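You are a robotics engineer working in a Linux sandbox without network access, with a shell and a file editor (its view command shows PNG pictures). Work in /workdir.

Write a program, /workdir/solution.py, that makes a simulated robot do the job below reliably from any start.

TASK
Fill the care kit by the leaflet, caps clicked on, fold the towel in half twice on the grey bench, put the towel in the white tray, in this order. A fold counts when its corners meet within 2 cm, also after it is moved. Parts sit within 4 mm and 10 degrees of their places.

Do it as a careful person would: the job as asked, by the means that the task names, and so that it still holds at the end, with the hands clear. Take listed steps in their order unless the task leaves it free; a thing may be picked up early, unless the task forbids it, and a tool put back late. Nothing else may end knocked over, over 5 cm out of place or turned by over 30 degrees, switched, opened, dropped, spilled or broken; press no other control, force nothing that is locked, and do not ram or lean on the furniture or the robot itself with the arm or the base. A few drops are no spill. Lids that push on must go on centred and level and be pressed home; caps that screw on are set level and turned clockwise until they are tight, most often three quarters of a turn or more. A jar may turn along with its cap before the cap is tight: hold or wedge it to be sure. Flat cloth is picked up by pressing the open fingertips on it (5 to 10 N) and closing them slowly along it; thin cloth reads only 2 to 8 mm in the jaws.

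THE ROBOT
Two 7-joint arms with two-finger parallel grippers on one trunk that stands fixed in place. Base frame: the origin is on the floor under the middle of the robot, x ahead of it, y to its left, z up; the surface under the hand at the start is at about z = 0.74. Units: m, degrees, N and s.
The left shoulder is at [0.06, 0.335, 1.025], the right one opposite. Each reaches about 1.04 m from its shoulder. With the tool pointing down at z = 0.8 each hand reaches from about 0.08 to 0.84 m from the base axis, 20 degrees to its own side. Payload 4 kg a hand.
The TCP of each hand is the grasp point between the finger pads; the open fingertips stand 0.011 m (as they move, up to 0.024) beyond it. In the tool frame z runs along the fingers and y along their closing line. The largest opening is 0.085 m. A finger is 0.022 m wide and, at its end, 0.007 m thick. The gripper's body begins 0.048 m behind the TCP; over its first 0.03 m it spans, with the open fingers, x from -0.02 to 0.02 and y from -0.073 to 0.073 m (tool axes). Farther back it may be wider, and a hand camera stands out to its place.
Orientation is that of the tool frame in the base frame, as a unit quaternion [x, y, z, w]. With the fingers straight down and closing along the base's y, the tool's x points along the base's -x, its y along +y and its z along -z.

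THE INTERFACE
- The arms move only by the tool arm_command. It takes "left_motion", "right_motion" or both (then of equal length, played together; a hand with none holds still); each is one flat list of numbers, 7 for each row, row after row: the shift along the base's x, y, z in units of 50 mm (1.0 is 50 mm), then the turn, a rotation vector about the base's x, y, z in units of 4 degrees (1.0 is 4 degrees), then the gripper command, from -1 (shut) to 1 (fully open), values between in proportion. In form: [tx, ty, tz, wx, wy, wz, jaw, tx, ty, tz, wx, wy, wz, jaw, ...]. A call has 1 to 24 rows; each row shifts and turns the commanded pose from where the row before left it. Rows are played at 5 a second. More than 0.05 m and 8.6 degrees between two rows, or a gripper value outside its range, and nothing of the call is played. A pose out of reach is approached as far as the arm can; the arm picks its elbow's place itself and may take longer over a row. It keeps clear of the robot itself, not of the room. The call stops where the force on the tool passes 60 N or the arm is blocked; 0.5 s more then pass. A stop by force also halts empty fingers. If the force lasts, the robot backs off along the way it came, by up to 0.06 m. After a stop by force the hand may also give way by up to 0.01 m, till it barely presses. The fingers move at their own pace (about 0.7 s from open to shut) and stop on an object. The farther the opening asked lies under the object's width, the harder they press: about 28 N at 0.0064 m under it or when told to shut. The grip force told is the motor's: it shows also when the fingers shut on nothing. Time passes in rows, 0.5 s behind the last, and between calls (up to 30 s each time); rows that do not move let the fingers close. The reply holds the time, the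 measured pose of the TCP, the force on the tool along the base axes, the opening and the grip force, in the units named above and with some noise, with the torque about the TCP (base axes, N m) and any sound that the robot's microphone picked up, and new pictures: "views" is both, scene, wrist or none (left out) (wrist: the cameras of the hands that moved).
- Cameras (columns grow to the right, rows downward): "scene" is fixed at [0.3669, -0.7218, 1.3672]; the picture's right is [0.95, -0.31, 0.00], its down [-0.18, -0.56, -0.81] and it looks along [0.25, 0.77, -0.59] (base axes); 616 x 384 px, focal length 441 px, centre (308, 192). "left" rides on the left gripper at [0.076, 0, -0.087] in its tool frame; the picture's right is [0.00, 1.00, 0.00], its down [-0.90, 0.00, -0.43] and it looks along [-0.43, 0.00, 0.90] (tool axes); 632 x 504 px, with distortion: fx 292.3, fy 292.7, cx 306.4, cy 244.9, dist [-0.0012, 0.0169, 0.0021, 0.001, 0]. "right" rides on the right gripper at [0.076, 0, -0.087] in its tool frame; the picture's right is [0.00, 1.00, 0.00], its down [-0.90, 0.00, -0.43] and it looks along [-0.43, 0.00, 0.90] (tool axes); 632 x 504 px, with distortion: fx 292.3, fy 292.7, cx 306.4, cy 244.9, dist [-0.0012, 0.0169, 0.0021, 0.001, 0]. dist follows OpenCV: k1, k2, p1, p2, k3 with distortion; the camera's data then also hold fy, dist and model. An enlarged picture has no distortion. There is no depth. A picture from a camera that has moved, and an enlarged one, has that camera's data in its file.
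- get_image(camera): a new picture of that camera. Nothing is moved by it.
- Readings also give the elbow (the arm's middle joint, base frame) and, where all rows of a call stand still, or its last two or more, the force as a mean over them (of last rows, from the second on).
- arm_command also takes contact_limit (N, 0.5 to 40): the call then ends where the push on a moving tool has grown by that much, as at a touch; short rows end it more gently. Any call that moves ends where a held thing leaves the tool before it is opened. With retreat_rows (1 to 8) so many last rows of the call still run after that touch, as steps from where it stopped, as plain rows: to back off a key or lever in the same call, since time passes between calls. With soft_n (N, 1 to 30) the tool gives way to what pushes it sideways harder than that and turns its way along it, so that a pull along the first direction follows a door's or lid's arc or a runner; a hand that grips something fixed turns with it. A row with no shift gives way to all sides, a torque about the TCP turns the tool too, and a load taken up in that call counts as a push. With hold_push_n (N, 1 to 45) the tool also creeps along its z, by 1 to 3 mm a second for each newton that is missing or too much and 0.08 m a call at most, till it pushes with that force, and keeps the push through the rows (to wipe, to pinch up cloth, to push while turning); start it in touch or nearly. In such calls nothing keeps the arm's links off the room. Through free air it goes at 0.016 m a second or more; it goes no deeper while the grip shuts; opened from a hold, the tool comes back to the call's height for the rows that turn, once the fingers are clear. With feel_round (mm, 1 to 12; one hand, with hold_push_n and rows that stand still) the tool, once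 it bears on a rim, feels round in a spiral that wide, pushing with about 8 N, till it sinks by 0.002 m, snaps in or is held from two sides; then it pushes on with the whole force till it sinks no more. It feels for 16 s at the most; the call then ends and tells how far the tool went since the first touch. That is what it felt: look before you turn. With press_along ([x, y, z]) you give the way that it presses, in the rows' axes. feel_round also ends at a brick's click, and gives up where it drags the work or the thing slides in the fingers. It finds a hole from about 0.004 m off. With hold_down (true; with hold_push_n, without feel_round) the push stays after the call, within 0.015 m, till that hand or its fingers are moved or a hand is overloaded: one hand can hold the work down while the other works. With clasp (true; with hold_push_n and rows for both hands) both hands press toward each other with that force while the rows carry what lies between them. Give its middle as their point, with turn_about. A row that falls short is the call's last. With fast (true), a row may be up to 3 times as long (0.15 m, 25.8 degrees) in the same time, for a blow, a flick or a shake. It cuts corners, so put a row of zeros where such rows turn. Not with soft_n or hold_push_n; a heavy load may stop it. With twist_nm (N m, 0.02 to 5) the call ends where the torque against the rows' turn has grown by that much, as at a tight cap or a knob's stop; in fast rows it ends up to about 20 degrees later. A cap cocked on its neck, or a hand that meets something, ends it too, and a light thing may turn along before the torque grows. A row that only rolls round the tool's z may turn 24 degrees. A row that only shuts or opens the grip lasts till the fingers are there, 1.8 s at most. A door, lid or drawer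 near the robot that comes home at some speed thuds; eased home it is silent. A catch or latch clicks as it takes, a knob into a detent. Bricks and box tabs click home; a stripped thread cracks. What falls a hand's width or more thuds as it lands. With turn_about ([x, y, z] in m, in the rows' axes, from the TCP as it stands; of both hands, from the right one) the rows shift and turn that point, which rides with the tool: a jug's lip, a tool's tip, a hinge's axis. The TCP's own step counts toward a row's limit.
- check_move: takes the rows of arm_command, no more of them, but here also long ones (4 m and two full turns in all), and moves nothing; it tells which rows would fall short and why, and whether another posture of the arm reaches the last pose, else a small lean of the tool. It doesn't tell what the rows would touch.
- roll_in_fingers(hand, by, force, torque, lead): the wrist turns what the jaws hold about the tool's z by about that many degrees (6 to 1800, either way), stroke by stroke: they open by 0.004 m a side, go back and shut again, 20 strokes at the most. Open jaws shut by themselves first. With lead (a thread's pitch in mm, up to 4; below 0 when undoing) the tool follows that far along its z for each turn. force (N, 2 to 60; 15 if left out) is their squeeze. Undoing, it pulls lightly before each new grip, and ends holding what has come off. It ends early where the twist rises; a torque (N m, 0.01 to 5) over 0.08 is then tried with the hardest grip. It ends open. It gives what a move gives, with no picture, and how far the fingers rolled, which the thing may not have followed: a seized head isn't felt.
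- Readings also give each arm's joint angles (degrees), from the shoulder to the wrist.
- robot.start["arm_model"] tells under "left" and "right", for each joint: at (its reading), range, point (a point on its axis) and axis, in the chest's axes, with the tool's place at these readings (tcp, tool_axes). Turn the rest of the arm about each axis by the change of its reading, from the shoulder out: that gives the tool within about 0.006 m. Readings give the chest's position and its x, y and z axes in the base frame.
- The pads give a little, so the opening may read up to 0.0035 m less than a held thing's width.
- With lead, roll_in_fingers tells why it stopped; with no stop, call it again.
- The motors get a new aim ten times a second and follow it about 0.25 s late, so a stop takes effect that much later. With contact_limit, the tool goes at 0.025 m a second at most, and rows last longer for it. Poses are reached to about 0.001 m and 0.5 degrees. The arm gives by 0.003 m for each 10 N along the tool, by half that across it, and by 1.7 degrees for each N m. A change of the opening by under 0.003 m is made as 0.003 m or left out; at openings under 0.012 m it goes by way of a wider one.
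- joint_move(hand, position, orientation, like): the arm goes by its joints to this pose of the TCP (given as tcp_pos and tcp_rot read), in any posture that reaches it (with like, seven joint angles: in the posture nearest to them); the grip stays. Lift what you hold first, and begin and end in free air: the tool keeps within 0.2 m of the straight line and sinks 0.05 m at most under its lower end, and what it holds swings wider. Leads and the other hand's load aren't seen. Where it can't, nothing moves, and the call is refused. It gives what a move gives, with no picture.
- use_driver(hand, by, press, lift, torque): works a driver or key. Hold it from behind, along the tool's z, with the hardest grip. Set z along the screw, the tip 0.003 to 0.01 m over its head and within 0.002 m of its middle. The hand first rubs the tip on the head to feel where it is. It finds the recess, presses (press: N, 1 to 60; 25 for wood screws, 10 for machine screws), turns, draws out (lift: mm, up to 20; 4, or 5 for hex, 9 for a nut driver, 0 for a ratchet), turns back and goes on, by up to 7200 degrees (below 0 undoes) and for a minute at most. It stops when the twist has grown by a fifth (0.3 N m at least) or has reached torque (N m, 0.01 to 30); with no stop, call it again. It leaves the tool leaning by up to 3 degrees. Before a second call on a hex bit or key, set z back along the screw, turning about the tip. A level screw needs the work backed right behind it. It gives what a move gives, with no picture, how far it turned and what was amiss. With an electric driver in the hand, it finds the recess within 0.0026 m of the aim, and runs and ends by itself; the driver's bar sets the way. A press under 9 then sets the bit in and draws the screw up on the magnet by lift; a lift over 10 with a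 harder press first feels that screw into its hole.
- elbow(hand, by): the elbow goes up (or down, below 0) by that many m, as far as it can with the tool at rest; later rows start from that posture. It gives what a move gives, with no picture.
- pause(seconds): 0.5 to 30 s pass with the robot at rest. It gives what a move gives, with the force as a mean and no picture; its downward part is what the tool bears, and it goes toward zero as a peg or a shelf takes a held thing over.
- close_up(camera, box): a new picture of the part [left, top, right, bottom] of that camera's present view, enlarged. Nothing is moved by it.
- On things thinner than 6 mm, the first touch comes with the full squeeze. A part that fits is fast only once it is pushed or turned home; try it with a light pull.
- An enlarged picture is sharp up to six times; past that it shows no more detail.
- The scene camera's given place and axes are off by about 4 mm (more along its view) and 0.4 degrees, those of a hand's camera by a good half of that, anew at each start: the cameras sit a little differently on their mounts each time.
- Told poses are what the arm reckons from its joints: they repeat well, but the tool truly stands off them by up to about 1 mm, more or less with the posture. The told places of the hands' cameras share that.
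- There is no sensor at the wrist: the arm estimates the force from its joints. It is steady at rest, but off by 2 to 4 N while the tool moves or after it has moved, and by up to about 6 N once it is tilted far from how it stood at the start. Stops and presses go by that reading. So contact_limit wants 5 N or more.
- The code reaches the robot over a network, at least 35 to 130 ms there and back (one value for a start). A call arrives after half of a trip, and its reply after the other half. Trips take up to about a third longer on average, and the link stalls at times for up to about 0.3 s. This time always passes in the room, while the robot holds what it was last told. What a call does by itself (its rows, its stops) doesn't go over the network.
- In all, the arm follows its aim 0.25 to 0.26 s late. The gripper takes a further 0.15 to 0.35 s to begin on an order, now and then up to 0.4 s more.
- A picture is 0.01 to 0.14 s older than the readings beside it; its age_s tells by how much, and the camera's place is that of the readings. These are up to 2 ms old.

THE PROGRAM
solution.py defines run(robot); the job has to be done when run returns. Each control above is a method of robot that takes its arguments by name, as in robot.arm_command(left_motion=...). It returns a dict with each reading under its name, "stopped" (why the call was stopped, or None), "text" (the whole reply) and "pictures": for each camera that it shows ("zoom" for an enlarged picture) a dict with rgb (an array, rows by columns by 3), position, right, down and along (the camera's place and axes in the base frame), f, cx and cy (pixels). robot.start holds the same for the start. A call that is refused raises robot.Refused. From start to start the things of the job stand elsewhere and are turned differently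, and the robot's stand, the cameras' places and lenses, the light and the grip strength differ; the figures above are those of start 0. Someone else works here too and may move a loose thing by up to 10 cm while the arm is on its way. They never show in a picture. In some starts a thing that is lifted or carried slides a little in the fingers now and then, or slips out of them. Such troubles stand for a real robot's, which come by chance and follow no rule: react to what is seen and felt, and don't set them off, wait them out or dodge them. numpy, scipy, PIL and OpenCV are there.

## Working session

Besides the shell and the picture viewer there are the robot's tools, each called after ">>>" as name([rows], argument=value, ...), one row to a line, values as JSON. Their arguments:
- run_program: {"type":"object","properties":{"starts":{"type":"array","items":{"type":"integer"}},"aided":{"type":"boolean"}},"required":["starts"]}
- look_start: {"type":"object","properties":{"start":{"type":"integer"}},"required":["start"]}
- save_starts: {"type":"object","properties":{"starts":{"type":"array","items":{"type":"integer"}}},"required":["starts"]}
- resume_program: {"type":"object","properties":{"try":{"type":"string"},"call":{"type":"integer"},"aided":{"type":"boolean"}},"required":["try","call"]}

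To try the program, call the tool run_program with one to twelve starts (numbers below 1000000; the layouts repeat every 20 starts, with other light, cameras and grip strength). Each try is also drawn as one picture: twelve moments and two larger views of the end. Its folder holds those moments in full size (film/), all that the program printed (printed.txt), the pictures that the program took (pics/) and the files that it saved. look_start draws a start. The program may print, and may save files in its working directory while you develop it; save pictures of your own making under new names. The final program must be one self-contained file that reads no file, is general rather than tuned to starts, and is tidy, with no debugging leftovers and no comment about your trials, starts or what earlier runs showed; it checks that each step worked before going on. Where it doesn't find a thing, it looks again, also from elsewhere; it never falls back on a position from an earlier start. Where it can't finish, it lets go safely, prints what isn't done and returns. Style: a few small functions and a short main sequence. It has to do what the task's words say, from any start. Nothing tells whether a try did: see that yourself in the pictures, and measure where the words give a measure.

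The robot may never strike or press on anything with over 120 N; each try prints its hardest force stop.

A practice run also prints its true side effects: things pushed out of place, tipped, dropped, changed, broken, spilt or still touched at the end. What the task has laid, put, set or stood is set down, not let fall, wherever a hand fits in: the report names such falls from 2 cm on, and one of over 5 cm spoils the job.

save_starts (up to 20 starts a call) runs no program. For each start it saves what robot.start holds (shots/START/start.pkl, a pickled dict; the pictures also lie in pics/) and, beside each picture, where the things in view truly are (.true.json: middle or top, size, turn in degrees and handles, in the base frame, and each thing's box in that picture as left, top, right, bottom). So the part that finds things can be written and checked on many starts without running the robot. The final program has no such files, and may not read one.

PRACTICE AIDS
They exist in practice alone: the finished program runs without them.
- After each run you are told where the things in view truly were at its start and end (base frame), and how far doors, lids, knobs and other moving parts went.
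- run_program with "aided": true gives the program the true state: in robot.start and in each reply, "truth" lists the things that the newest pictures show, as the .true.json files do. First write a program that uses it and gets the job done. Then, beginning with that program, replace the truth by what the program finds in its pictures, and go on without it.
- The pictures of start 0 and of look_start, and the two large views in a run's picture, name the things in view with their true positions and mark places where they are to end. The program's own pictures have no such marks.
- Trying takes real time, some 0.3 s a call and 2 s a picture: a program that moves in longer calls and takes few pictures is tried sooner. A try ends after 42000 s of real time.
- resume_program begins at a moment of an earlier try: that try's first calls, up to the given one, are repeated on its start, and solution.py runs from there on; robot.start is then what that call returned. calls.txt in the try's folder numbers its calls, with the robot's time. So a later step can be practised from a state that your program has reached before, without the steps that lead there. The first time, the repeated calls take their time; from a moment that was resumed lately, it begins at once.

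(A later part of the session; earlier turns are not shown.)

```bash
cd /workdir; cat src/b_kit.py
```

```text
# ---------------------------------------------------------------- the kit

FLOOR_Z = BENCH_Z + 0.004
RIM_Z = BENCH_Z + 0.022
TRAY_HALF = np.array([0.100, 0.155])
FOAM_EDGE = 0.0422
INSIDE = TRAY_HALF - 0.0025
HOLE_Z = FLOOR_Z + 0.002
POCKET = np.array([0.0, (FOAM_EDGE - INSIDE[1]) / 2])
CLEAR_Z = FLOOR_Z + 0.108
HOVER_Z = CLEAR_Z + 0.025
JAW_PLAY = 0.014
HUES = {"red": 2, "orange": 28, "yellow": 50, "green": 124, "blue": -141, "purple": -87}


class Part:
    """A round part. Its shape is a list of rings (height, radius, colour up to the next ring), in mm.
    It goes into the foam hole at hole, in the tray's frame, or onto the part named by onto."""

    def __init__(self, name, shape, grip, hole=None, onto=None, seat=0.0):
        self.name, self.onto = name, onto
        self.rings = np.array([ring[:2] for ring in shape]) / 1000
        self.colours = [ring[2] for ring in shape]
        self.mark = next(colour for colour in self.colours if colour in HUES)
        self.height = self.rings[-1, 0]
        self.grip, self.seat = grip / 1000, seat / 1000
        self.width = 2 * self.radius(self.grip)
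        self.hole = None if hole is None else np.array(hole) / 1000

    def radius(self, above):
        """The largest radius from a height upward."""
        z, r = self.rings.T
        return max(np.interp(above, z, r), r[z >= above].max(initial=0.0)) if above < self.height else 0.0


def cap_shape(radius, height, colour):
    return [(0, radius, colour), (height - 1.3, radius, colour), (height, radius - 1.3, colour)]


PARTS = [
    Part("mist bottle", [(0, 15, "white"), (20, 15, "blue"), (46, 15, "white"), (50, 15, "white"), (55, 9.3, "white"),
                         (63, 9, "white"), (64, 6, "white"), (74, 5.6, "white")], 27, hole=(-64, 124.2)),
    Part("blower", [(0, 17.5, "black"), (20, 17.5, "black"), (30, 20.7, "black"), (40, 21, "black"), (50, 18.5, "black"),
                    (58, 12.5, "black"), (63, 6, "red"), (92, 2, "red")], 30, hole=(0, 123.7)),
    Part("dropper", [(0, 11.5, "white"), (20, 11.5, "green"), (38, 11.5, "white"), (40, 11.5, "white"), (44, 6.5, "white"),
                     (50, 6.3, "white"), (53, 3.2, "white"), (60, 1.7, "white")], 22, hole=(64, 123.8)),
    Part("swab tube", [(0, 13, "yellow"), (24, 13, "yellow"), (52, 13, "white"), (62, 13, "white")], 32, hole=(64, 70.3)),
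    Part("brush", [(0, 10, "purple"), (34, 10, "purple"), (36, 7.7, "white"), (42.5, 7.5, "white"), (43, 5.7, "black"),
                   (51, 6.4, "black"), (58, 4.2, "black")], 21, hole=(0, 68.3)),
    Part("grease pot", [(0, 16, "white"), (16, 16, "orange"), (25, 16, "white"), (27, 16, "white"), (28, 13.5, "white"),
                        (34, 13.3, "white")], 19, hole=(-64, 70.4)),
    Part("purple cap", cap_shape(10, 26, "purple"), 8, onto="brush", seat=36),
    Part("orange lid", cap_shape(16.5, 11, "orange"), 2.5, onto="grease pot", seat=28),
    Part("green cap", cap_shape(9, 20, "green"), 5, onto="dropper", seat=44),
    Part("blue cap", cap_shape(12, 24, "blue"), 7, onto="mist bottle", seat=54),
]
PART = {part.name: part for part in PARTS}


def foam_template(yaw, cell):
    """The foam with its holes and a margin round it, as a plan."""
    middle = (FOAM_EDGE + INSIDE[1]) / 2
    xy = to_frame(np.array([0.0, 0.0, yaw]), Plan((0, 0), 0.13, cell, 0.0).points)
    beyond = (np.abs(xy) - [INSIDE[0], INSIDE[1] - middle]).max(axis=-1)
    image = np.where(beyond < 0, 1.0, -1.0) * (beyond < 0.018)
    for part in PARTS:
        if part.hole is not None:
            image[np.linalg.norm(xy - part.hole + [0.0, middle], axis=-1) < part.rings[0, 1]] = 0.0
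    return image.astype(np.float32), middle


def tray_edges(tray, camera):
    """The steps from dark to light at the rim and the foam."""
    xs, ys = np.linspace(-0.085, 0.085, 30), np.linspace(-0.14, 0.14, 50)
    foam_z = FLOOR_Z if to_frame(tray, camera)[1] < FOAM_EDGE else RIM_Z
    return ([(side * INSIDE[0], y, RIM_Z, side, 0) for side in (-1, 1) for y in ys]
            + [(x, side * INSIDE[1], RIM_Z, 0, side) for side in (-1, 1) for x in xs]
            + [(x, FOAM_EDGE, foam_z, 0, -1) for x in xs])


def find_tray(picture):
    """The tray's (x, y, yaw) from its foam and rim, or None."""
    plan = Plan((0.55, -0.2), 0.7, 0.004, RIM_Z)
    rgb = balanced(picture, blur=1.5)
    foam = (np.abs(np.log(rgb[..., 2] / rgb[..., 0]) - 0.17) < 0.13) & (np.abs(rgb[..., 1] - 0.48) < 0.27)
    foam = plan.draw(picture, foam.astype(np.float32) - 0.4) * in_view(picture, project(picture, plan.points))
    guesses = []
    for yaw in range(0, 180, 4):
        template, middle = foam_template(yaw, plan.cell)
        fit = cv2.matchTemplate(foam, template / np.abs(template).sum(), cv2.TM_CCORR)
        index = np.array(np.unravel_index(fit.argmax(), fit.shape)) + len(template) // 2
        guesses += [(fit.max(), (*plan.place(index) - middle * heading(y + 90), y)) for y in (yaw, yaw + 180)]
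    fits = [fit_edges(tray_edges, [picture], np.array(tray), np.zeros(6), 0.012) for _, tray in sorted(guesses)[-4:]]
    tray, _, share = max(fits, key=lambda fit: fit[2])
    return tray if share > 0.6 else None


def colour_maps(picture):
    """For each colour's name, how much each pixel looks like it, from 0 to 1."""
    rgb = np.log(balanced(picture, blur=0.6))
    warm, lime = rgb[..., 0] - rgb[..., 1:].mean(axis=-1), 0.866 * (rgb[..., 1] - rgb[..., 2])
    hue = np.degrees(np.arctan2(lime, warm))
    vivid = np.clip((np.hypot(warm, lime) - 0.15) / 0.1, 0, 1)
    dark = np.clip((-0.75 - rgb.max(axis=-1)) / 0.3, 0, 1)
    maps = {name: vivid * np.exp(-(wrap(hue - own) / 18) ** 4) for name, own in HUES.items()}
    return dict(maps, black=dark, white=(1 - vivid) * (1 - dark))


def likeness(part, picture, feet):
    """For each foot place, how well the part's colours fit there (up to 1), and whether it is in view."""
    if "maps" not in picture:
        picture["maps"] = colour_maps(picture)
    maps = picture["maps"]
    sight = picture["position"] - feet - part.height / 2 * UP
    sight /= np.linalg.norm(sight, axis=1, keepdims=True)
    facing = np.arctan2(sight[:, 1], sight[:, 0])[:, None]

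    def seen(colour, z, r, angles):
        turn = facing + np.radians(angles)
        points = feet[:, None] + np.stack([r * np.cos(turn), r * np.sin(turn), np.full(turn.shape, z)], axis=-1)
        return sample(maps[colour], project(picture, points)).mean(axis=1)

    sums = {colour: np.zeros((2, len(feet))) for colour in part.colours}
    rings = np.vstack([part.rings, [part.height, 0.0]])
    for colour, low, high in zip(part.colours, rings, rings[1:]):
        area = np.maximum((high - low)[0] * np.linalg.norm(sight[:, :2], axis=1) - (high - low)[1] * sight[:, 2], 0.0)
        for share in (0.25, 0.75):
            sums[colour] += [area * seen(colour, *(low + share * (high - low)), [-50, -20, 20, 50]), area]
    score = np.prod([(0.1 + 0.9 * total / (area + 1e-5)) ** (0.5 if colour == "white" else 1)
                     for colour, (total, area) in sums.items()], axis=0)
    z = part.rings[part.colours.index(part.mark), 0]
    around = seen(part.mark, z, part.radius(z) + 0.005, [-90, -45, 0, 45, 90]) * 0.7
    around += seen(part.mark, part.height, part.radius(z) + 0.005, [-135, 135, 180]) * 0.3
    return score * (1 - around), in_view(picture, project(picture, feet + part.height / 2 * UP))


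def edge_field(image, soft):
    """Edges as vectors of doubled direction, so that their polarity does not count."""
    image = cv2.GaussianBlur(image.astype(np.float32), (0, 0), 1.5)
    gy, gx = np.gradient(image, axis=(0, 1))
    field = np.stack([(gx * gx - gy * gy).sum(axis=-1), (2 * gx * gy).sum(axis=-1)], axis=-1)
    size = np.sqrt(np.linalg.norm(field, axis=-1, keepdims=True))
    return field / (size * (size + soft) + 1e-9)


def fit_part(part, picture, foot, axes=((1, 0, 0), (0, 1, 0)), reach=0.006):
    """The foot's place, shifted along two axes till the part's outline lies on the picture's edges,
    and how strong those edges are (up to 1)."""
    turn = np.radians(np.arange(0, 360, 7.5))
    hidden = RIM_Z - HOLE_Z if foot[2] == HOLE_Z else 0.0
    rings = np.array([at_height(r * np.stack([np.cos(turn), np.sin(turn)], axis=1), max(z, hidden)) for z, r in part.rings])
    middle = part.height * 0.6 * UP
    pixel = np.linalg.norm(foot + middle - picture["position"]) / picture["f"] / 3
    for margin in (int(reach / pixel), 5):
        circles = project(picture, foot + rings)
        corner = np.floor(circles.min(axis=(0, 1))) - 4
        size = np.minimum(3 * (np.ceil(circles.max(axis=(0, 1))) + 4 - corner), 900).astype(int)
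        drawing = np.zeros((size[1], size[0], 8), np.float32)
        for k, colour in enumerate(part.colours):
            hull = cv2.convexHull(np.round(((circles[k:k + 2].reshape(-1, 2) - corner) * 3 - 0.5) * 16).astype(np.int32))
            drawing[cv2.fillConvexPoly(np.zeros(size[::-1], np.uint8), hull, 1, shift=4) > 0] = np.eye(8)[part.colours.index(colour)]
        template = edge_field(drawing, 1.0)
        grid = (np.moveaxis(np.indices(size + 2 * margin), 0, -1).transpose(1, 0, 2) - margin + 0.5) / 3 + corner
        fit = cv2.matchTemplate(edge_field(sample(np.sqrt(picture["rgb"].astype(np.float32)), grid), 0.25), template, cv2.TM_CCORR)
        peak = np.array(np.unravel_index(fit.argmax(), fit.shape))
        near = np.linalg.norm(np.moveaxis(np.indices(fit.shape), 0, -1) - peak, axis=-1) < 4
        shift = (np.array(ndimage.center_of_mass(near * np.maximum(fit - 0.85 * fit.max(), 1e-9)))[::-1] - margin) / 3
        slopes = (project(picture, foot + middle + 0.001 * np.array(axes)) - project(picture, foot + middle)) / 0.001
        foot = foot + np.linalg.solve(slopes.T, shift) @ np.array(axes)
    return foot, fit.max() / np.linalg.norm(template, axis=-1).sum()


def find_part(part, pictures, tray, others):
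    """Where the part stands in or round the tray, clear of the other parts' feet, or None."""
    feet = Plan(tray[:2], 0.29, 0.003, BENCH_Z).points.reshape(-1, 3)
    within = to_frame(tray, feet)
    feet[:, 2] = np.select([(np.abs(within) > TRAY_HALF).any(axis=1), within[:, 1] < FOAM_EDGE], [BENCH_Z, FLOOR_Z], RIM_Z)
    if part.hole is not None:
        feet[np.linalg.norm(within - part.hole, axis=1) < 0.004, 2] = HOLE_Z
    for foot in others:
        feet = feet[np.linalg.norm(feet[:, :2] - foot[:2], axis=1) > part.width / 2 + 0.008]
    scores, seen = np.transpose([np.hstack([likeness(part, picture, some) for some in np.array_split(feet, 3)])
                                 for picture in pictures], (1, 0, 2))
    score = np.sort(scores * seen, axis=0)[-2:].mean(axis=0)
    found = []
    for _ in range(3):
        k = score.argmax()
        fits = [fit_part(part, picture, feet[k]) for picture, visible in zip(pictures, seen[:, k]) if visible]
        if fits:
            foot, edges = max(fits, key=lambda fit: fit[1])
            found.append((score[k] * edges ** 2, foot))
        score[np.linalg.norm(feet - feet[k], axis=1) < 0.015] = 0.0
    worth, foot = max(found, key=lambda f: f[0], default=(0.0, None))
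    print("  found", part.name, [round(float(f[0]), 3) for f in found])
    return foot if worth > 0.03 else None


def see_part(part, picture, foot, **options):
    """The foot's exact place if the part stands about there, else None."""
    foot, edges = fit_part(part, picture, foot, **options)
    like, visible = likeness(part, picture, foot[None])
    print("  see", part.name, round(float(edges), 2), round(float(like[0]), 2))
    return foot if edges > 0.25 and like[0] > 0.15 else None


def grip_pose(part, foot, yaw, tilt):
    """The pose that grips a standing part, with the hand tilted toward its camera by tilt degrees."""
    p = pose(foot, yaw, tilt * heading(yaw), part.width + JAW_PLAY)
    low_corner = 0.011 * abs(np.sin(np.radians(tilt)))
    return changed(p, (part.grip + low_corner) * UP - finger_length(part.width) * rotation(p).apply(UP))


def hand_gaps(xy, grip, opening, posts):
    """For each box of a hand turned as in grip: how far above the fingertips it begins, and its level
    distance to each post (x, y, top, radius) when the fingertips stand at xy."""
    half, axes = opening / 2, np.array([-heading(grip[3]), heading(grip[3] + 90)])
    slope = np.sin(np.radians(-grip[4:6] @ axes[0]))
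    d = (posts[:, :2] - xy[..., None, :2]) @ axes.T
    for rise, out, *size in ((0.0, 0.0, 0.011, half + 0.008), (0.022, 0.0, 0.014, half + 0.018), (0.036, 0.0, 0.02, half + 0.031),
                             (0.06, 0.0, 0.02, 0.068), (0.078, 0.0, 0.05, 0.068), (0.078, 0.06, 0.05, 0.068)):
        beyond = np.abs(d - [out + (rise + 0.01) * slope, 0.0]) - size
        yield rise - out * slope - (size[0] - 0.011) * abs(slope), np.linalg.norm(np.maximum(beyond, 0.0), axis=-1) - posts[:, 3]


def low_route(part, hand, grip, source, target, posts):
    """Places for a held part's foot that lead from over source, where the hand's pose is grip,
    to over target as low as the posts allow."""
    plan = Plan((source + target) / 2, np.linalg.norm(source - target) / 2 + 0.03, 0.005, source[2])
    reach = np.linalg.norm(plan.points[..., None, :2] - posts[:, :2], axis=-1) - posts[:, 3] - part.radius(0.0)
    needed = np.max([np.where(gap < 0.009, posts[:, 2] - rise - part.grip, RIM_Z).max(axis=-1, initial=RIM_Z)
                     for rise, gap in [(-part.grip, reach), *hand_gaps(plan.points, grip, part.width, posts)]], axis=0) + 0.01
    length = stretch(hand, grip, at_height(plan.points, needed) - source)
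    awkward = (length < ARM_FOLDED) | (length > ARM_REACH)
    corners = plan.points[::2, ::2].reshape(-1, 3)[:, :2]
    heights, costs = [], 0.0
    for end in (source, target):
        cells = tuple(np.moveaxis(np.round(plan.index(np.linspace(end[:2], corners, 50))).astype(int), -1, 0))
        heights.append(needed[cells].max(axis=0))
        costs += (np.linalg.norm(corners - end[:2], axis=1) + 0.02) * (heights[-1] - FLOOR_Z) + awkward[cells].sum(axis=0)
    k = np.argmin(costs)
    return [at_height(xy, z[k]) for xy, z in zip((source, corners[k], corners[k], target), np.repeat(heights, 2, axis=0))]


class Kit:
    """Fills the kit with the right hand."""

    def __init__(self, arms):
        self.arms, self.hand = arms, "right"
        self.tray = None
        self.loose = {}
        self.placed = {}
        self.grip, self.offset = None, np.zeros(3)
        self.skews = itertools.cycle([0, 20, -20])

    def go(self, *poses, **options):
        return self.arms.go(self.hand, *[within_reach(self.hand, p) for p in poses], **options)

    def look(self, *poses, **options):
        """Move, and return the hand's picture from there."""
        self.go(*poses, rest=1, views="wrist", **options)
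        return self.arms.seen(self.hand)

    def rise(self, z):
        here = self.arms.pose[self.hand]
        if here[2] < z - 0.01:
            self.go(changed(here, z=min(here[2] + 0.04, z)), changed(here, z=z), step=0.03)

    def views_round(self, tray, distance):
        """Pictures of a place from three sides, then of both ends of the tray from low down."""
        hand, opening = self.hand, self.arms.pose[self.hand][6]
        yaws = easy_yaw(hand, tray) + np.array([-95, 0, 95]) + next(self.skews)
        if self.arms.pose[hand][3] > yaws[1]:
            yaws = yaws[::-1]
        poses = [view_pose(hand, at_height(from_frame(tray, [0.0, y]), RIM_Z), distance, yaw, lean, 16, opening)
                 for yaw, y, lean in zip(yaws, (0.0, -0.04, 0.0), (-10, -4, -10))]
        poses += [pose(at_height(from_frame(tray, [0.0, y]), HOVER_Z + distance - 0.3), yaw, opening=opening)
                  for yaw, y in ((yaws[2], -0.1), (yaws[2], 0.1), (yaws[1], 0.1))]
        self.rise(CLEAR_Z + 0.1)
        for p in poses:
            self.look(p, step=0.05)
            yield self.arms.reply["pictures"][hand]

    def survey_tray(self):
        """Find the tray, and measure it and the camera's mounting in pictures from all round it."""
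        pictures = list(self.arms.reply.get("pictures", {}).values())[::-1]
        searches = [np.array([x, y, 0.0]) for x, y in ((0.5, -0.3), (0.45, 0.0), (0.45, -0.55))]
        for _ in range(6):
            found = next((tray for tray in map(find_tray, pictures) if tray is not None), None)
            guess = self.tray if found is None else found
            if guess is None and not searches:
                break
            pictures = list(self.views_round(searches.pop(0), 0.42) if guess is None else self.views_round(guess, 0.32))
            self.tray = None
            if guess is not None:
                tray, mount, share = fit_edges(tray_edges, pictures, guess, self.arms.mount[self.hand], 0.012)
                print("survey", tray.round(4).tolist(), (mount * 1000).round(1), round(share, 2))
                if share > 0.7:
                    self.tray, self.arms.mount[self.hand] = tray, mount
                    return [remounted(picture, mount) for picture in pictures]
        raise Failed("the tray was not found")

    def survey(self):
        """Find the tray and every part that is not yet in its place."""
        pictures = self.survey_tray()
        self.loose = {}
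        for part in sorted(PARTS, key=lambda p: (p.name != "orange lid", p.onto is not None)):
            if part.name not in self.placed:
                foot = find_part(part, pictures, self.tray, self.feet().values())
                if foot is not None:
                    self.loose[part.name] = foot

    def feet(self):
        return dict(self.loose, **{name: at_height(from_frame(self.tray, p), p[2]) for name, p in self.placed.items()})

    def place_of(self, part):
        if part.onto:
            return self.feet()[part.onto] + part.seat * UP
        return at_height(from_frame(self.tray, part.hole), HOLE_Z)

    def follow_tray(self, picture):
        """Measure the tray anew. False if it is no longer where it was."""
        tray, _, share = fit_edges(tray_edges, [picture], self.tray, np.zeros(6), 0.005)
        print("  tray", ((tray - self.tray) * [1000, 1000, 1]).round(1), round(share, 2))
        if share > 0.5:
            self.tray = tray
        return share > 0.5

    def locate_tray(self):
        """Where the tray stands now. The hand comes back to where it waits."""
        waiting = self.arms.pose[self.hand]
        view = view_pose(self.hand, at_height(self.tray, RIM_Z), 0.36, easy_yaw(self.hand, self.tray), -4, 16)
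        if not self.follow_tray(self.look(view, step=0.05)):
            self.survey_tray()
            self.rise(waiting[2])
        self.go(waiting, step=0.05)
        return self.tray

    def posts(self, *without):
        """The parts as upright posts: x, y, top and radius."""
        return np.array([(*foot[:2], foot[2] + z, PART[name].radius(z - 0.005))
                         for name, foot in self.feet().items() if name not in without
                         for z in np.arange(PART[name].height, 0.0, -0.005)]).reshape(-1, 4)

    def choose_grip(self, part, source, target):
        """The yaw and tilt that reach both places and keep the hand clearest of the walls and the other parts."""
        wall = [(x, y) for x in np.linspace(-1, 1, 41) for y in (-1, 1, FOAM_EDGE / INSIDE[1])]
        wall += [(x, y) for x in (-1, 1) for y in np.linspace(-1, 1, 61)]
        posts = np.vstack([self.posts(part.name, part.onto), [(*xy, RIM_Z - 0.003, 0.0) for xy in from_frame(self.tray, wall * INSIDE)]])
        way = np.linspace(0.0, target - source, 6)
        way = np.vstack([way, way + 0.08 * UP])
        choices = []
        for yaw in easy_yaw(self.hand, source) + np.arange(-120, 121, 4.0):
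            for tilt in sorted(range(-21, 22, 3), key=abs):
                grip = grip_pose(part, source, yaw, tilt)
                length = stretch(self.hand, grip, way)
                strain = max(ARM_FOLDED + 0.006 - length.min(), length.max() + 0.004 - ARM_REACH, 0.0)
                if strain == 0.0:
                    break
            gap = min(gap[posts[:, 2] > foot[2] + part.grip + rise - 0.003].min(initial=0.012)
                      for foot in (source, target) for rise, gap in hand_gaps(foot, grip, grip[6], posts))
            choices.append((gap - 10 * strain - 3e-4 * abs(tilt) - 1e-5 * abs(yaw - self.arms.pose[self.hand][3]), yaw, tilt))
        print("  grip", np.round(max(choices), 4).tolist())
        return max(choices)[1:]

    def holds(self, part):
        return abs(self.arms.width(self.hand) - part.width) < 0.004

    def holding(self, foot):
        """The pose that has the held part's foot at a place."""
        return np.r_[foot - rotation(self.grip).apply(self.offset), self.grip[3:]]

    def pick(self, part):
        """Look at the part from above and again between the fingers, then grip it. Returns its place."""
        foot = self.loose[part.name]
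        turn = self.choose_grip(part, foot, self.place_of(part))
        self.rise(HOVER_Z)
        foot = see_part(part, self.look(changed(grip_pose(part, foot, *turn), z=HOVER_Z), step=0.05), foot)
        if foot is None:
            return None
        grip = grip_pose(part, foot, *turn)
        self.go(changed(grip, 0.05 * UP), step=0.03)
        picture = self.look(grip, step=0.01, contact_limit=10)
        foot = None if self.arms.reply["stopped"] else see_part(part, picture, foot, reach=0.004)
        if foot is None:
            return None
        self.grip = changed(grip, opening=part.width - 0.007)
        self.go(self.grip)
        self.offset = rotation(grip).inv().apply(foot - self.arms.position(self.hand)) * [1, 0, 1]
        return foot if self.holds(part) else None

    def carry(self, part, source, target):
        """Take the held part from over one place to over another. Returns the picture from there."""
        route = low_route(part, self.hand, self.holding(source), source, target, self.posts(part.name))
        print("  route", [round(float(p[2] - FLOOR_Z), 3) for p in route[1:3]])
        return self.look(*map(self.holding, route), step=0.02)

    def aim(self, part, picture):
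        """Where the held part's foot has to go, by the picture from just over its place; None if
        the part is askew in the fingers or the place is not there."""
        turn = rotation(self.arms.pose[self.hand])
        held = self.arms.position(self.hand) + turn.apply(self.offset)
        seen = see_part(part, picture, held, axes=(turn.apply([0, 1, 0]), UP), reach=0.01)
        if seen is None or not self.follow_tray(picture):
            return None
        target = self.place_of(part)
        if part.onto:
            base = see_part(PART[part.onto], picture, self.feet()[part.onto], reach=0.003)
            target = target if base is None else base + part.seat * UP
        print("  aim", (turn.inv().apply([seen - held, target - self.place_of(part)]) * 1000).round(1).tolist())
        self.note(part, target - seen)
        return target - (seen - held) * [1, 1, seen[2] < held[2] - 0.003]

    def note(self, part, shift):
        pass

    def lower(self, goal, force, step=0.004):
        """Go down to a touch. Returns how far above the goal that was."""
        self.go(changed(goal, -0.006 * UP), step=step, contact_limit=force)
        return self.arms.position(self.hand)[2] - goal[2]

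    def snapped(self):
        return "snap" in self.arms.reply["text"]

    def put(self, part, target):
        """Lower the held part into its hole or onto its neck. Returns whether it went home."""
        goal = self.holding(target)
        self.go(changed(goal, z=self.arms.pose[self.hand][2]))
        above = self.lower(goal, 7)
        print("  above", round(above, 4))
        if above > 0.006:
            self.go(self.arms.pose[self.hand], rest=2, hold_push_n=8, feel_round=4, press_along=[0.0, 0.0, -1.0])
            self.arms.sync(self.hand)
            print("  felt")
        if part.onto and not self.snapped():
            self.lower(changed(self.arms.pose[self.hand], z=goal[2] - 0.008), 15, 0.002)
        return self.snapped() or not part.onto

    def release(self, part):
        """Let go and go up. Returns the picture from there."""
        self.go(changed(self.arms.pose[self.hand], opening=part.width + JAW_PLAY))
        here = self.arms.pose[self.hand]
        return self.look(changed(here, 0.04 * UP), changed(here, z=HOVER_Z), step=0.03)

    def press(self, part):
        """Press a cap home with the shut fingertips. Returns whether it clicked."""
        top = within_reach(self.hand, pose(self.place_of(part) + (part.height + finger_length(0.0)) * UP, self.grip[3], opening=0.0))
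        top[:2] -= finger_length(0.0) * rotation(top).apply(UP)[:2]
        self.go(changed(top, z=HOVER_Z), rest=1)
        self.go(changed(top, 0.015 * UP), step=0.02)
        for force in (30, 40):
            self.lower(changed(top, -0.025 * UP), force, 0.003)
            if self.snapped():
                break
        clicked = self.snapped()
        self.rise(HOVER_Z)
        return clicked

    def fit(self, part):
        """One try at bringing a part to its place, checked by eye."""
        source = self.pick(part)
        if source is None:
            self.release(part)
            return False
        picture = self.carry(part, source, self.place_of(part))
        target = self.aim(part, picture) if self.holds(part) else None
        if target is None:
            if self.holds(part):
                self.carry(part, self.place_of(part), source)
                self.lower(self.holding(source), 7)
            self.release(part)
            return False
        del self.loose[part.name]
        home = self.put(part, target)
        picture = self.release(part)
        self.follow_tray(picture)
        foot = see_part(part, picture, self.place_of(part))
        if foot is None or np.linalg.norm(foot - self.place_of(part)) > 0.004 or not (home or self.press(part)):
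            return False
        self.placed[part.name] = np.r_[to_frame(self.tray, foot), foot[2]]
        return True

    def put_down(self):
        """Set down what the hand may hold, and go up."""
        here = self.arms.pose[self.hand]
        if self.arms.width(self.hand) > here[6] + 0.002:
            self.lower(changed(here, z=BENCH_Z + 0.025), 7)
            self.go(changed(self.arms.pose[self.hand], opening=self.arms.width(self.hand) + JAW_PLAY))
        self.rise(HOVER_Z)

    def fill(self):
        self.survey()
        for part in PARTS:
            for _ in range(4):
                print(part.name)
                if part.name in self.loose and self.fit(part):
                    break
                self.survey()
            else:
                raise Failed(f"the {part.name} is not in its place")
```

```bash
cd /workdir; python3 t35.py 060 2>&1 | tail -60; python3 t33.py 060 2>&1 | tail -40; cat t35.py
```

```text
240 c2(24,-2) o23 w1.6 [[-40,-1,-19]] | c1(14,-20) o17 w2.9 - | c1(4,-20) o17 w2.1 [[-23,0,2]]
241 c2(24,-8) o24 w2.0 [[-33,2,-23]] | c1(12,-21) o19 w2.0 [[-17,-10,1]]
242 c2(24,-3) o24 w2.0 [[-36,0,-22]] | c1(1,-27) o14 w2.0 [[-29,-4,-19]]
243 c3(1,-25) o15 w0.0 - | c3(2,-26) o14 w0.0 - | c3(4,-26) o15 w10.4 - | c3(3,-26) o16 w1.9 [[-26,-14,-8]]
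244 
245 c2(22,-19) o21 w2.0 [[-20,2,-30]] | c1(20,-11) o19 w2.0 [[-34,-3,-22]]
247 c2(22,-1) o24 w2.0 [[-34,0,-20]] | c1(1,-27) o12 w2.0 [[-18,-11,-1]]
248 c2(22,-5) o23 w1.4 [[-36,1,-22]] | c1(20,-14) o20 w2.2 [[-32,0,-23]]
249 c2(25,-3) o24 w1.8 [[-35,1,-22]] | c1(16,-19) o24 w2.1 [[-25,-12,-21]]
252 c2(25,-8) o25 w1.5 [[-34,0,-25]] | c1(21,-16) o23 w1.5 [[-26,-7,-23]]
253 c1(13,-19) o22 w2.1 [[-27,-8,-21]] | c2(26,-7) o25 w2.1 [[-34,-4,-25]]
254 c2(24,-9) o24 w1.9 [[-35,-2,-22]] | c1(6,-25) o20 w1.9 [[-23,-5,-14]]
240 R: grip -25,4,-21 est 2,0 c3moved 4,-1,0 landed 10,11,30 off 2,1,3 | L: grip -23,0,2 est 1,-3 c2moved -1,-1,0 landed 13,-22,2 off 7,-25,-1 span 0.246
      F2 grip [[-48, 3, 2], [-56, -7, -24]] w 2.9  err [[0, 0], [-2, -2]] over 6,25,13 1,2,28 off 7,23,10 1,-2,13 c3 moved 3,41,0
241 R: grip -25,9,-23 est 2,0 c3moved 0,-1,0 landed 11,10,27 off 5,0,14 | L: grip -17,-10,1 est -2,0 c2moved 0,0,0 landed 21,-23,-2 off 15,-19,-2 span 0.246
      F2 grip [[-40, 0, -3], [-53, -7, -23]] w 2.3  err [[-1, -1], [-6, -2]] over 21,16,15 14,-1,28 off 23,15,15 15,-4,19 c3 moved -7,41,0
242 R: grip -29,-1,-23 est 2,-2 c3moved 1,-1,0 landed 12,13,34 off 1,1,9 | L: grip -29,-4,-19 est -1,-1 c2moved 0,0,-3 landed 7,-4,13 off -4,-5,0 span 0.245
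      F2 grip [[-55, -8, -19], [-48, -8, -27]] w 2.7  err [[-2, -1], [-1, -1]] over 0,11,29 7,3,34 off -1,0,15 6,-3,13 c3 moved 11,40,0
245 R: grip -26,0,-33 est -2,2 c3moved -3,0,-1 landed 14,0,32 off 7,-7,10 | L: grip -34,-3,-22 est 5,-1 c2moved 2,0,-1 landed 8,-11,17 off -2,-10,1 span 0.237
      F2 grip [[-59, -5, -12], [-54, -5, -23]] w 2.5  err [[-6, -1], [1, -8]] over 12,-1,13 16,-8,18 off 10,-1,5 14,-8,6 c3 moved 4,41,0
247 R: grip -28,-1,-23 est 3,0 c3moved 2,0,0 landed 15,13,36 off 4,-3,9 | L: grip -18,-11,-1 est 0,0 c2moved -1,1,0 landed 21,-19,-3 off 13,-11,-1 span 0.245
      F2 grip [[-42, -2, -13], [-55, -6, -22]] w 2.7  err [[-4, 0], [-1, -4]] over 14,11,20 8,1,32 off 15,8,16 9,-6,18 c3 moved -5,31,0
248 R: grip -24,1,-32 est 2,2 c3moved 3,-1,0 landed 12,2,31 off 3,-2,11 | L: grip -32,0,-23 est 0,1 c2moved -1,0,-1 landed 3,-10,22 off -2,-6,1 span 0.24
      F2 grip [[-52, -2, -17], [-48, -6, -24]] w 2.5  err [[-3, -1], [0, -4]] over 12,2,20 16,-1,29 off 11,-3,6 15,-8,7 c3 moved -2,37,0
249 R: grip -34,3,-19 est 5,-1 c3moved 0,0,0 landed 11,13,28 off 8,2,9 | L: grip -25,-12,-21 est 2,0 c2moved 0,0,0 landed 11,-3,14 off 15,-6,1 span 0.245
      F2 grip [[-47, -9, -20], [-56, -15, -22]] w 2.8  err [[-1, 0], [-9, -2]] over 16,2,23 8,0,32 off 16,-1,15 8,-2,19 c3 moved -3,44,0
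252 R: grip -24,-1,-22 est 3,-1 c3moved 2,0,0 landed 16,6,26 off -4,5,3 | L: grip -26,-7,-23 est 0,0 c2moved -1,1,-1 landed 10,-3,22 off 5,0,1 span 0.249
      F2 grip [[-50, -4, -23], [-55, -8, -23]] w 2.2  err [[-2, -1], [1, -5]] over 10,-1,22 3,1,26 off 11,-6,11 2,-1,9 c3 moved -8,27,0
253 R: grip -26,1,-22 est 1,2 c3moved -35,-13,-83 landed -13,-6,-20 off -11,1,1 | L: grip -34,-4,-25 est -2,-4 c2moved -35,4,-76 landed 2,6,-25 off 8,7,-9 span 0.243
      F2 grip [[-39, -12, -19], [-57, -6, -19]] w 2.3  err [[-12, 0], [-1, -1]] over 1,8,33 -14,-2,14 off 0,-2,14 -15,-3,8 c3 moved -4,58,-2
254 R: grip -26,0,-27 est 4,-3 c3moved 2,-1,0 landed 15,9,34 off 8,-5,8 | L: grip -23,-5,-14 est 1,-2 c2moved -1,-1,0 landed 16,-16,2 off 2,-13,0 span 0.242
      F2 grip [[-55, -4, -10], [-48, -10, -28]] w 3.0  err [[-8, 1], [1, -4]] over 2,14,24 9,-7,38 off 10,14,26 19,-11,29 c3 moved 5,46,0
"""left grips at the edge: corner's place after the pull (out from the edge, z), width, corner in the tool"""
import sys,glob,re,ast,numpy as np,dev
for run in sys.argv[1:]:
  for d in sorted(glob.glob(f'runs/{run}_start*')):
    s=int(d.split('start')[-1]); L=open(d+'/log.txt').read().split('\n'); left=None; out=[]
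    for i,l in enumerate(L):
        if l.startswith('bench'): left=ast.literal_eval(re.search(r'\[.*?\]',l)[0])[1]*1000
        if l.startswith('slid'):
            c=np.array(ast.literal_eval(re.search(r'\[\[.*\]\]',L[i+1])[0])); ks=np.argsort(c[:,0]-c[:,1])
        if l.startswith('   edge'): over=float(l.split()[-1])*1000
        if l.startswith('gripped'):
            w=float(re.search(r'w([\d.]+) \|r',l)[1]); g=L[i+2].split('left off')[1].split(' w')[0] if 'left off' in L[i+2] else '-'
            near=[k for k in ks if abs(c[k,1]-left)<45 and c[k,0]<c[ks[0],0]+50]
            out.append(f"{''.join(f'c{k}({c[k,1]-left:.0f},{c[k,2]})' for k in near)} o{over:.0f} w{w} {g.replace(' ','')}")
    print(s,' | '.join(o for o in out if o.count('c')<=1))
```

```bash
cd /workdir; ls runs | tail -30; ls -t t*.py | head
```

```text
057_start5
057_start6
057_start7
057_start8
057_start9
058_start7
059_start220
059_start221
059_start223
059_start225
059_start226
059_start227
059_start228
059_start229
059_start230
059_start231
059_start235
059_start236
060_start240
060_start241
060_start242
060_start243
060_start244
060_start245
060_start247
060_start248
060_start249
060_start252
060_start253
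060_start254
t37.py
t36.py
t35.py
t34.py
t33.py
t32.py
t31.py
t30.py
t29.py
t28.py
```

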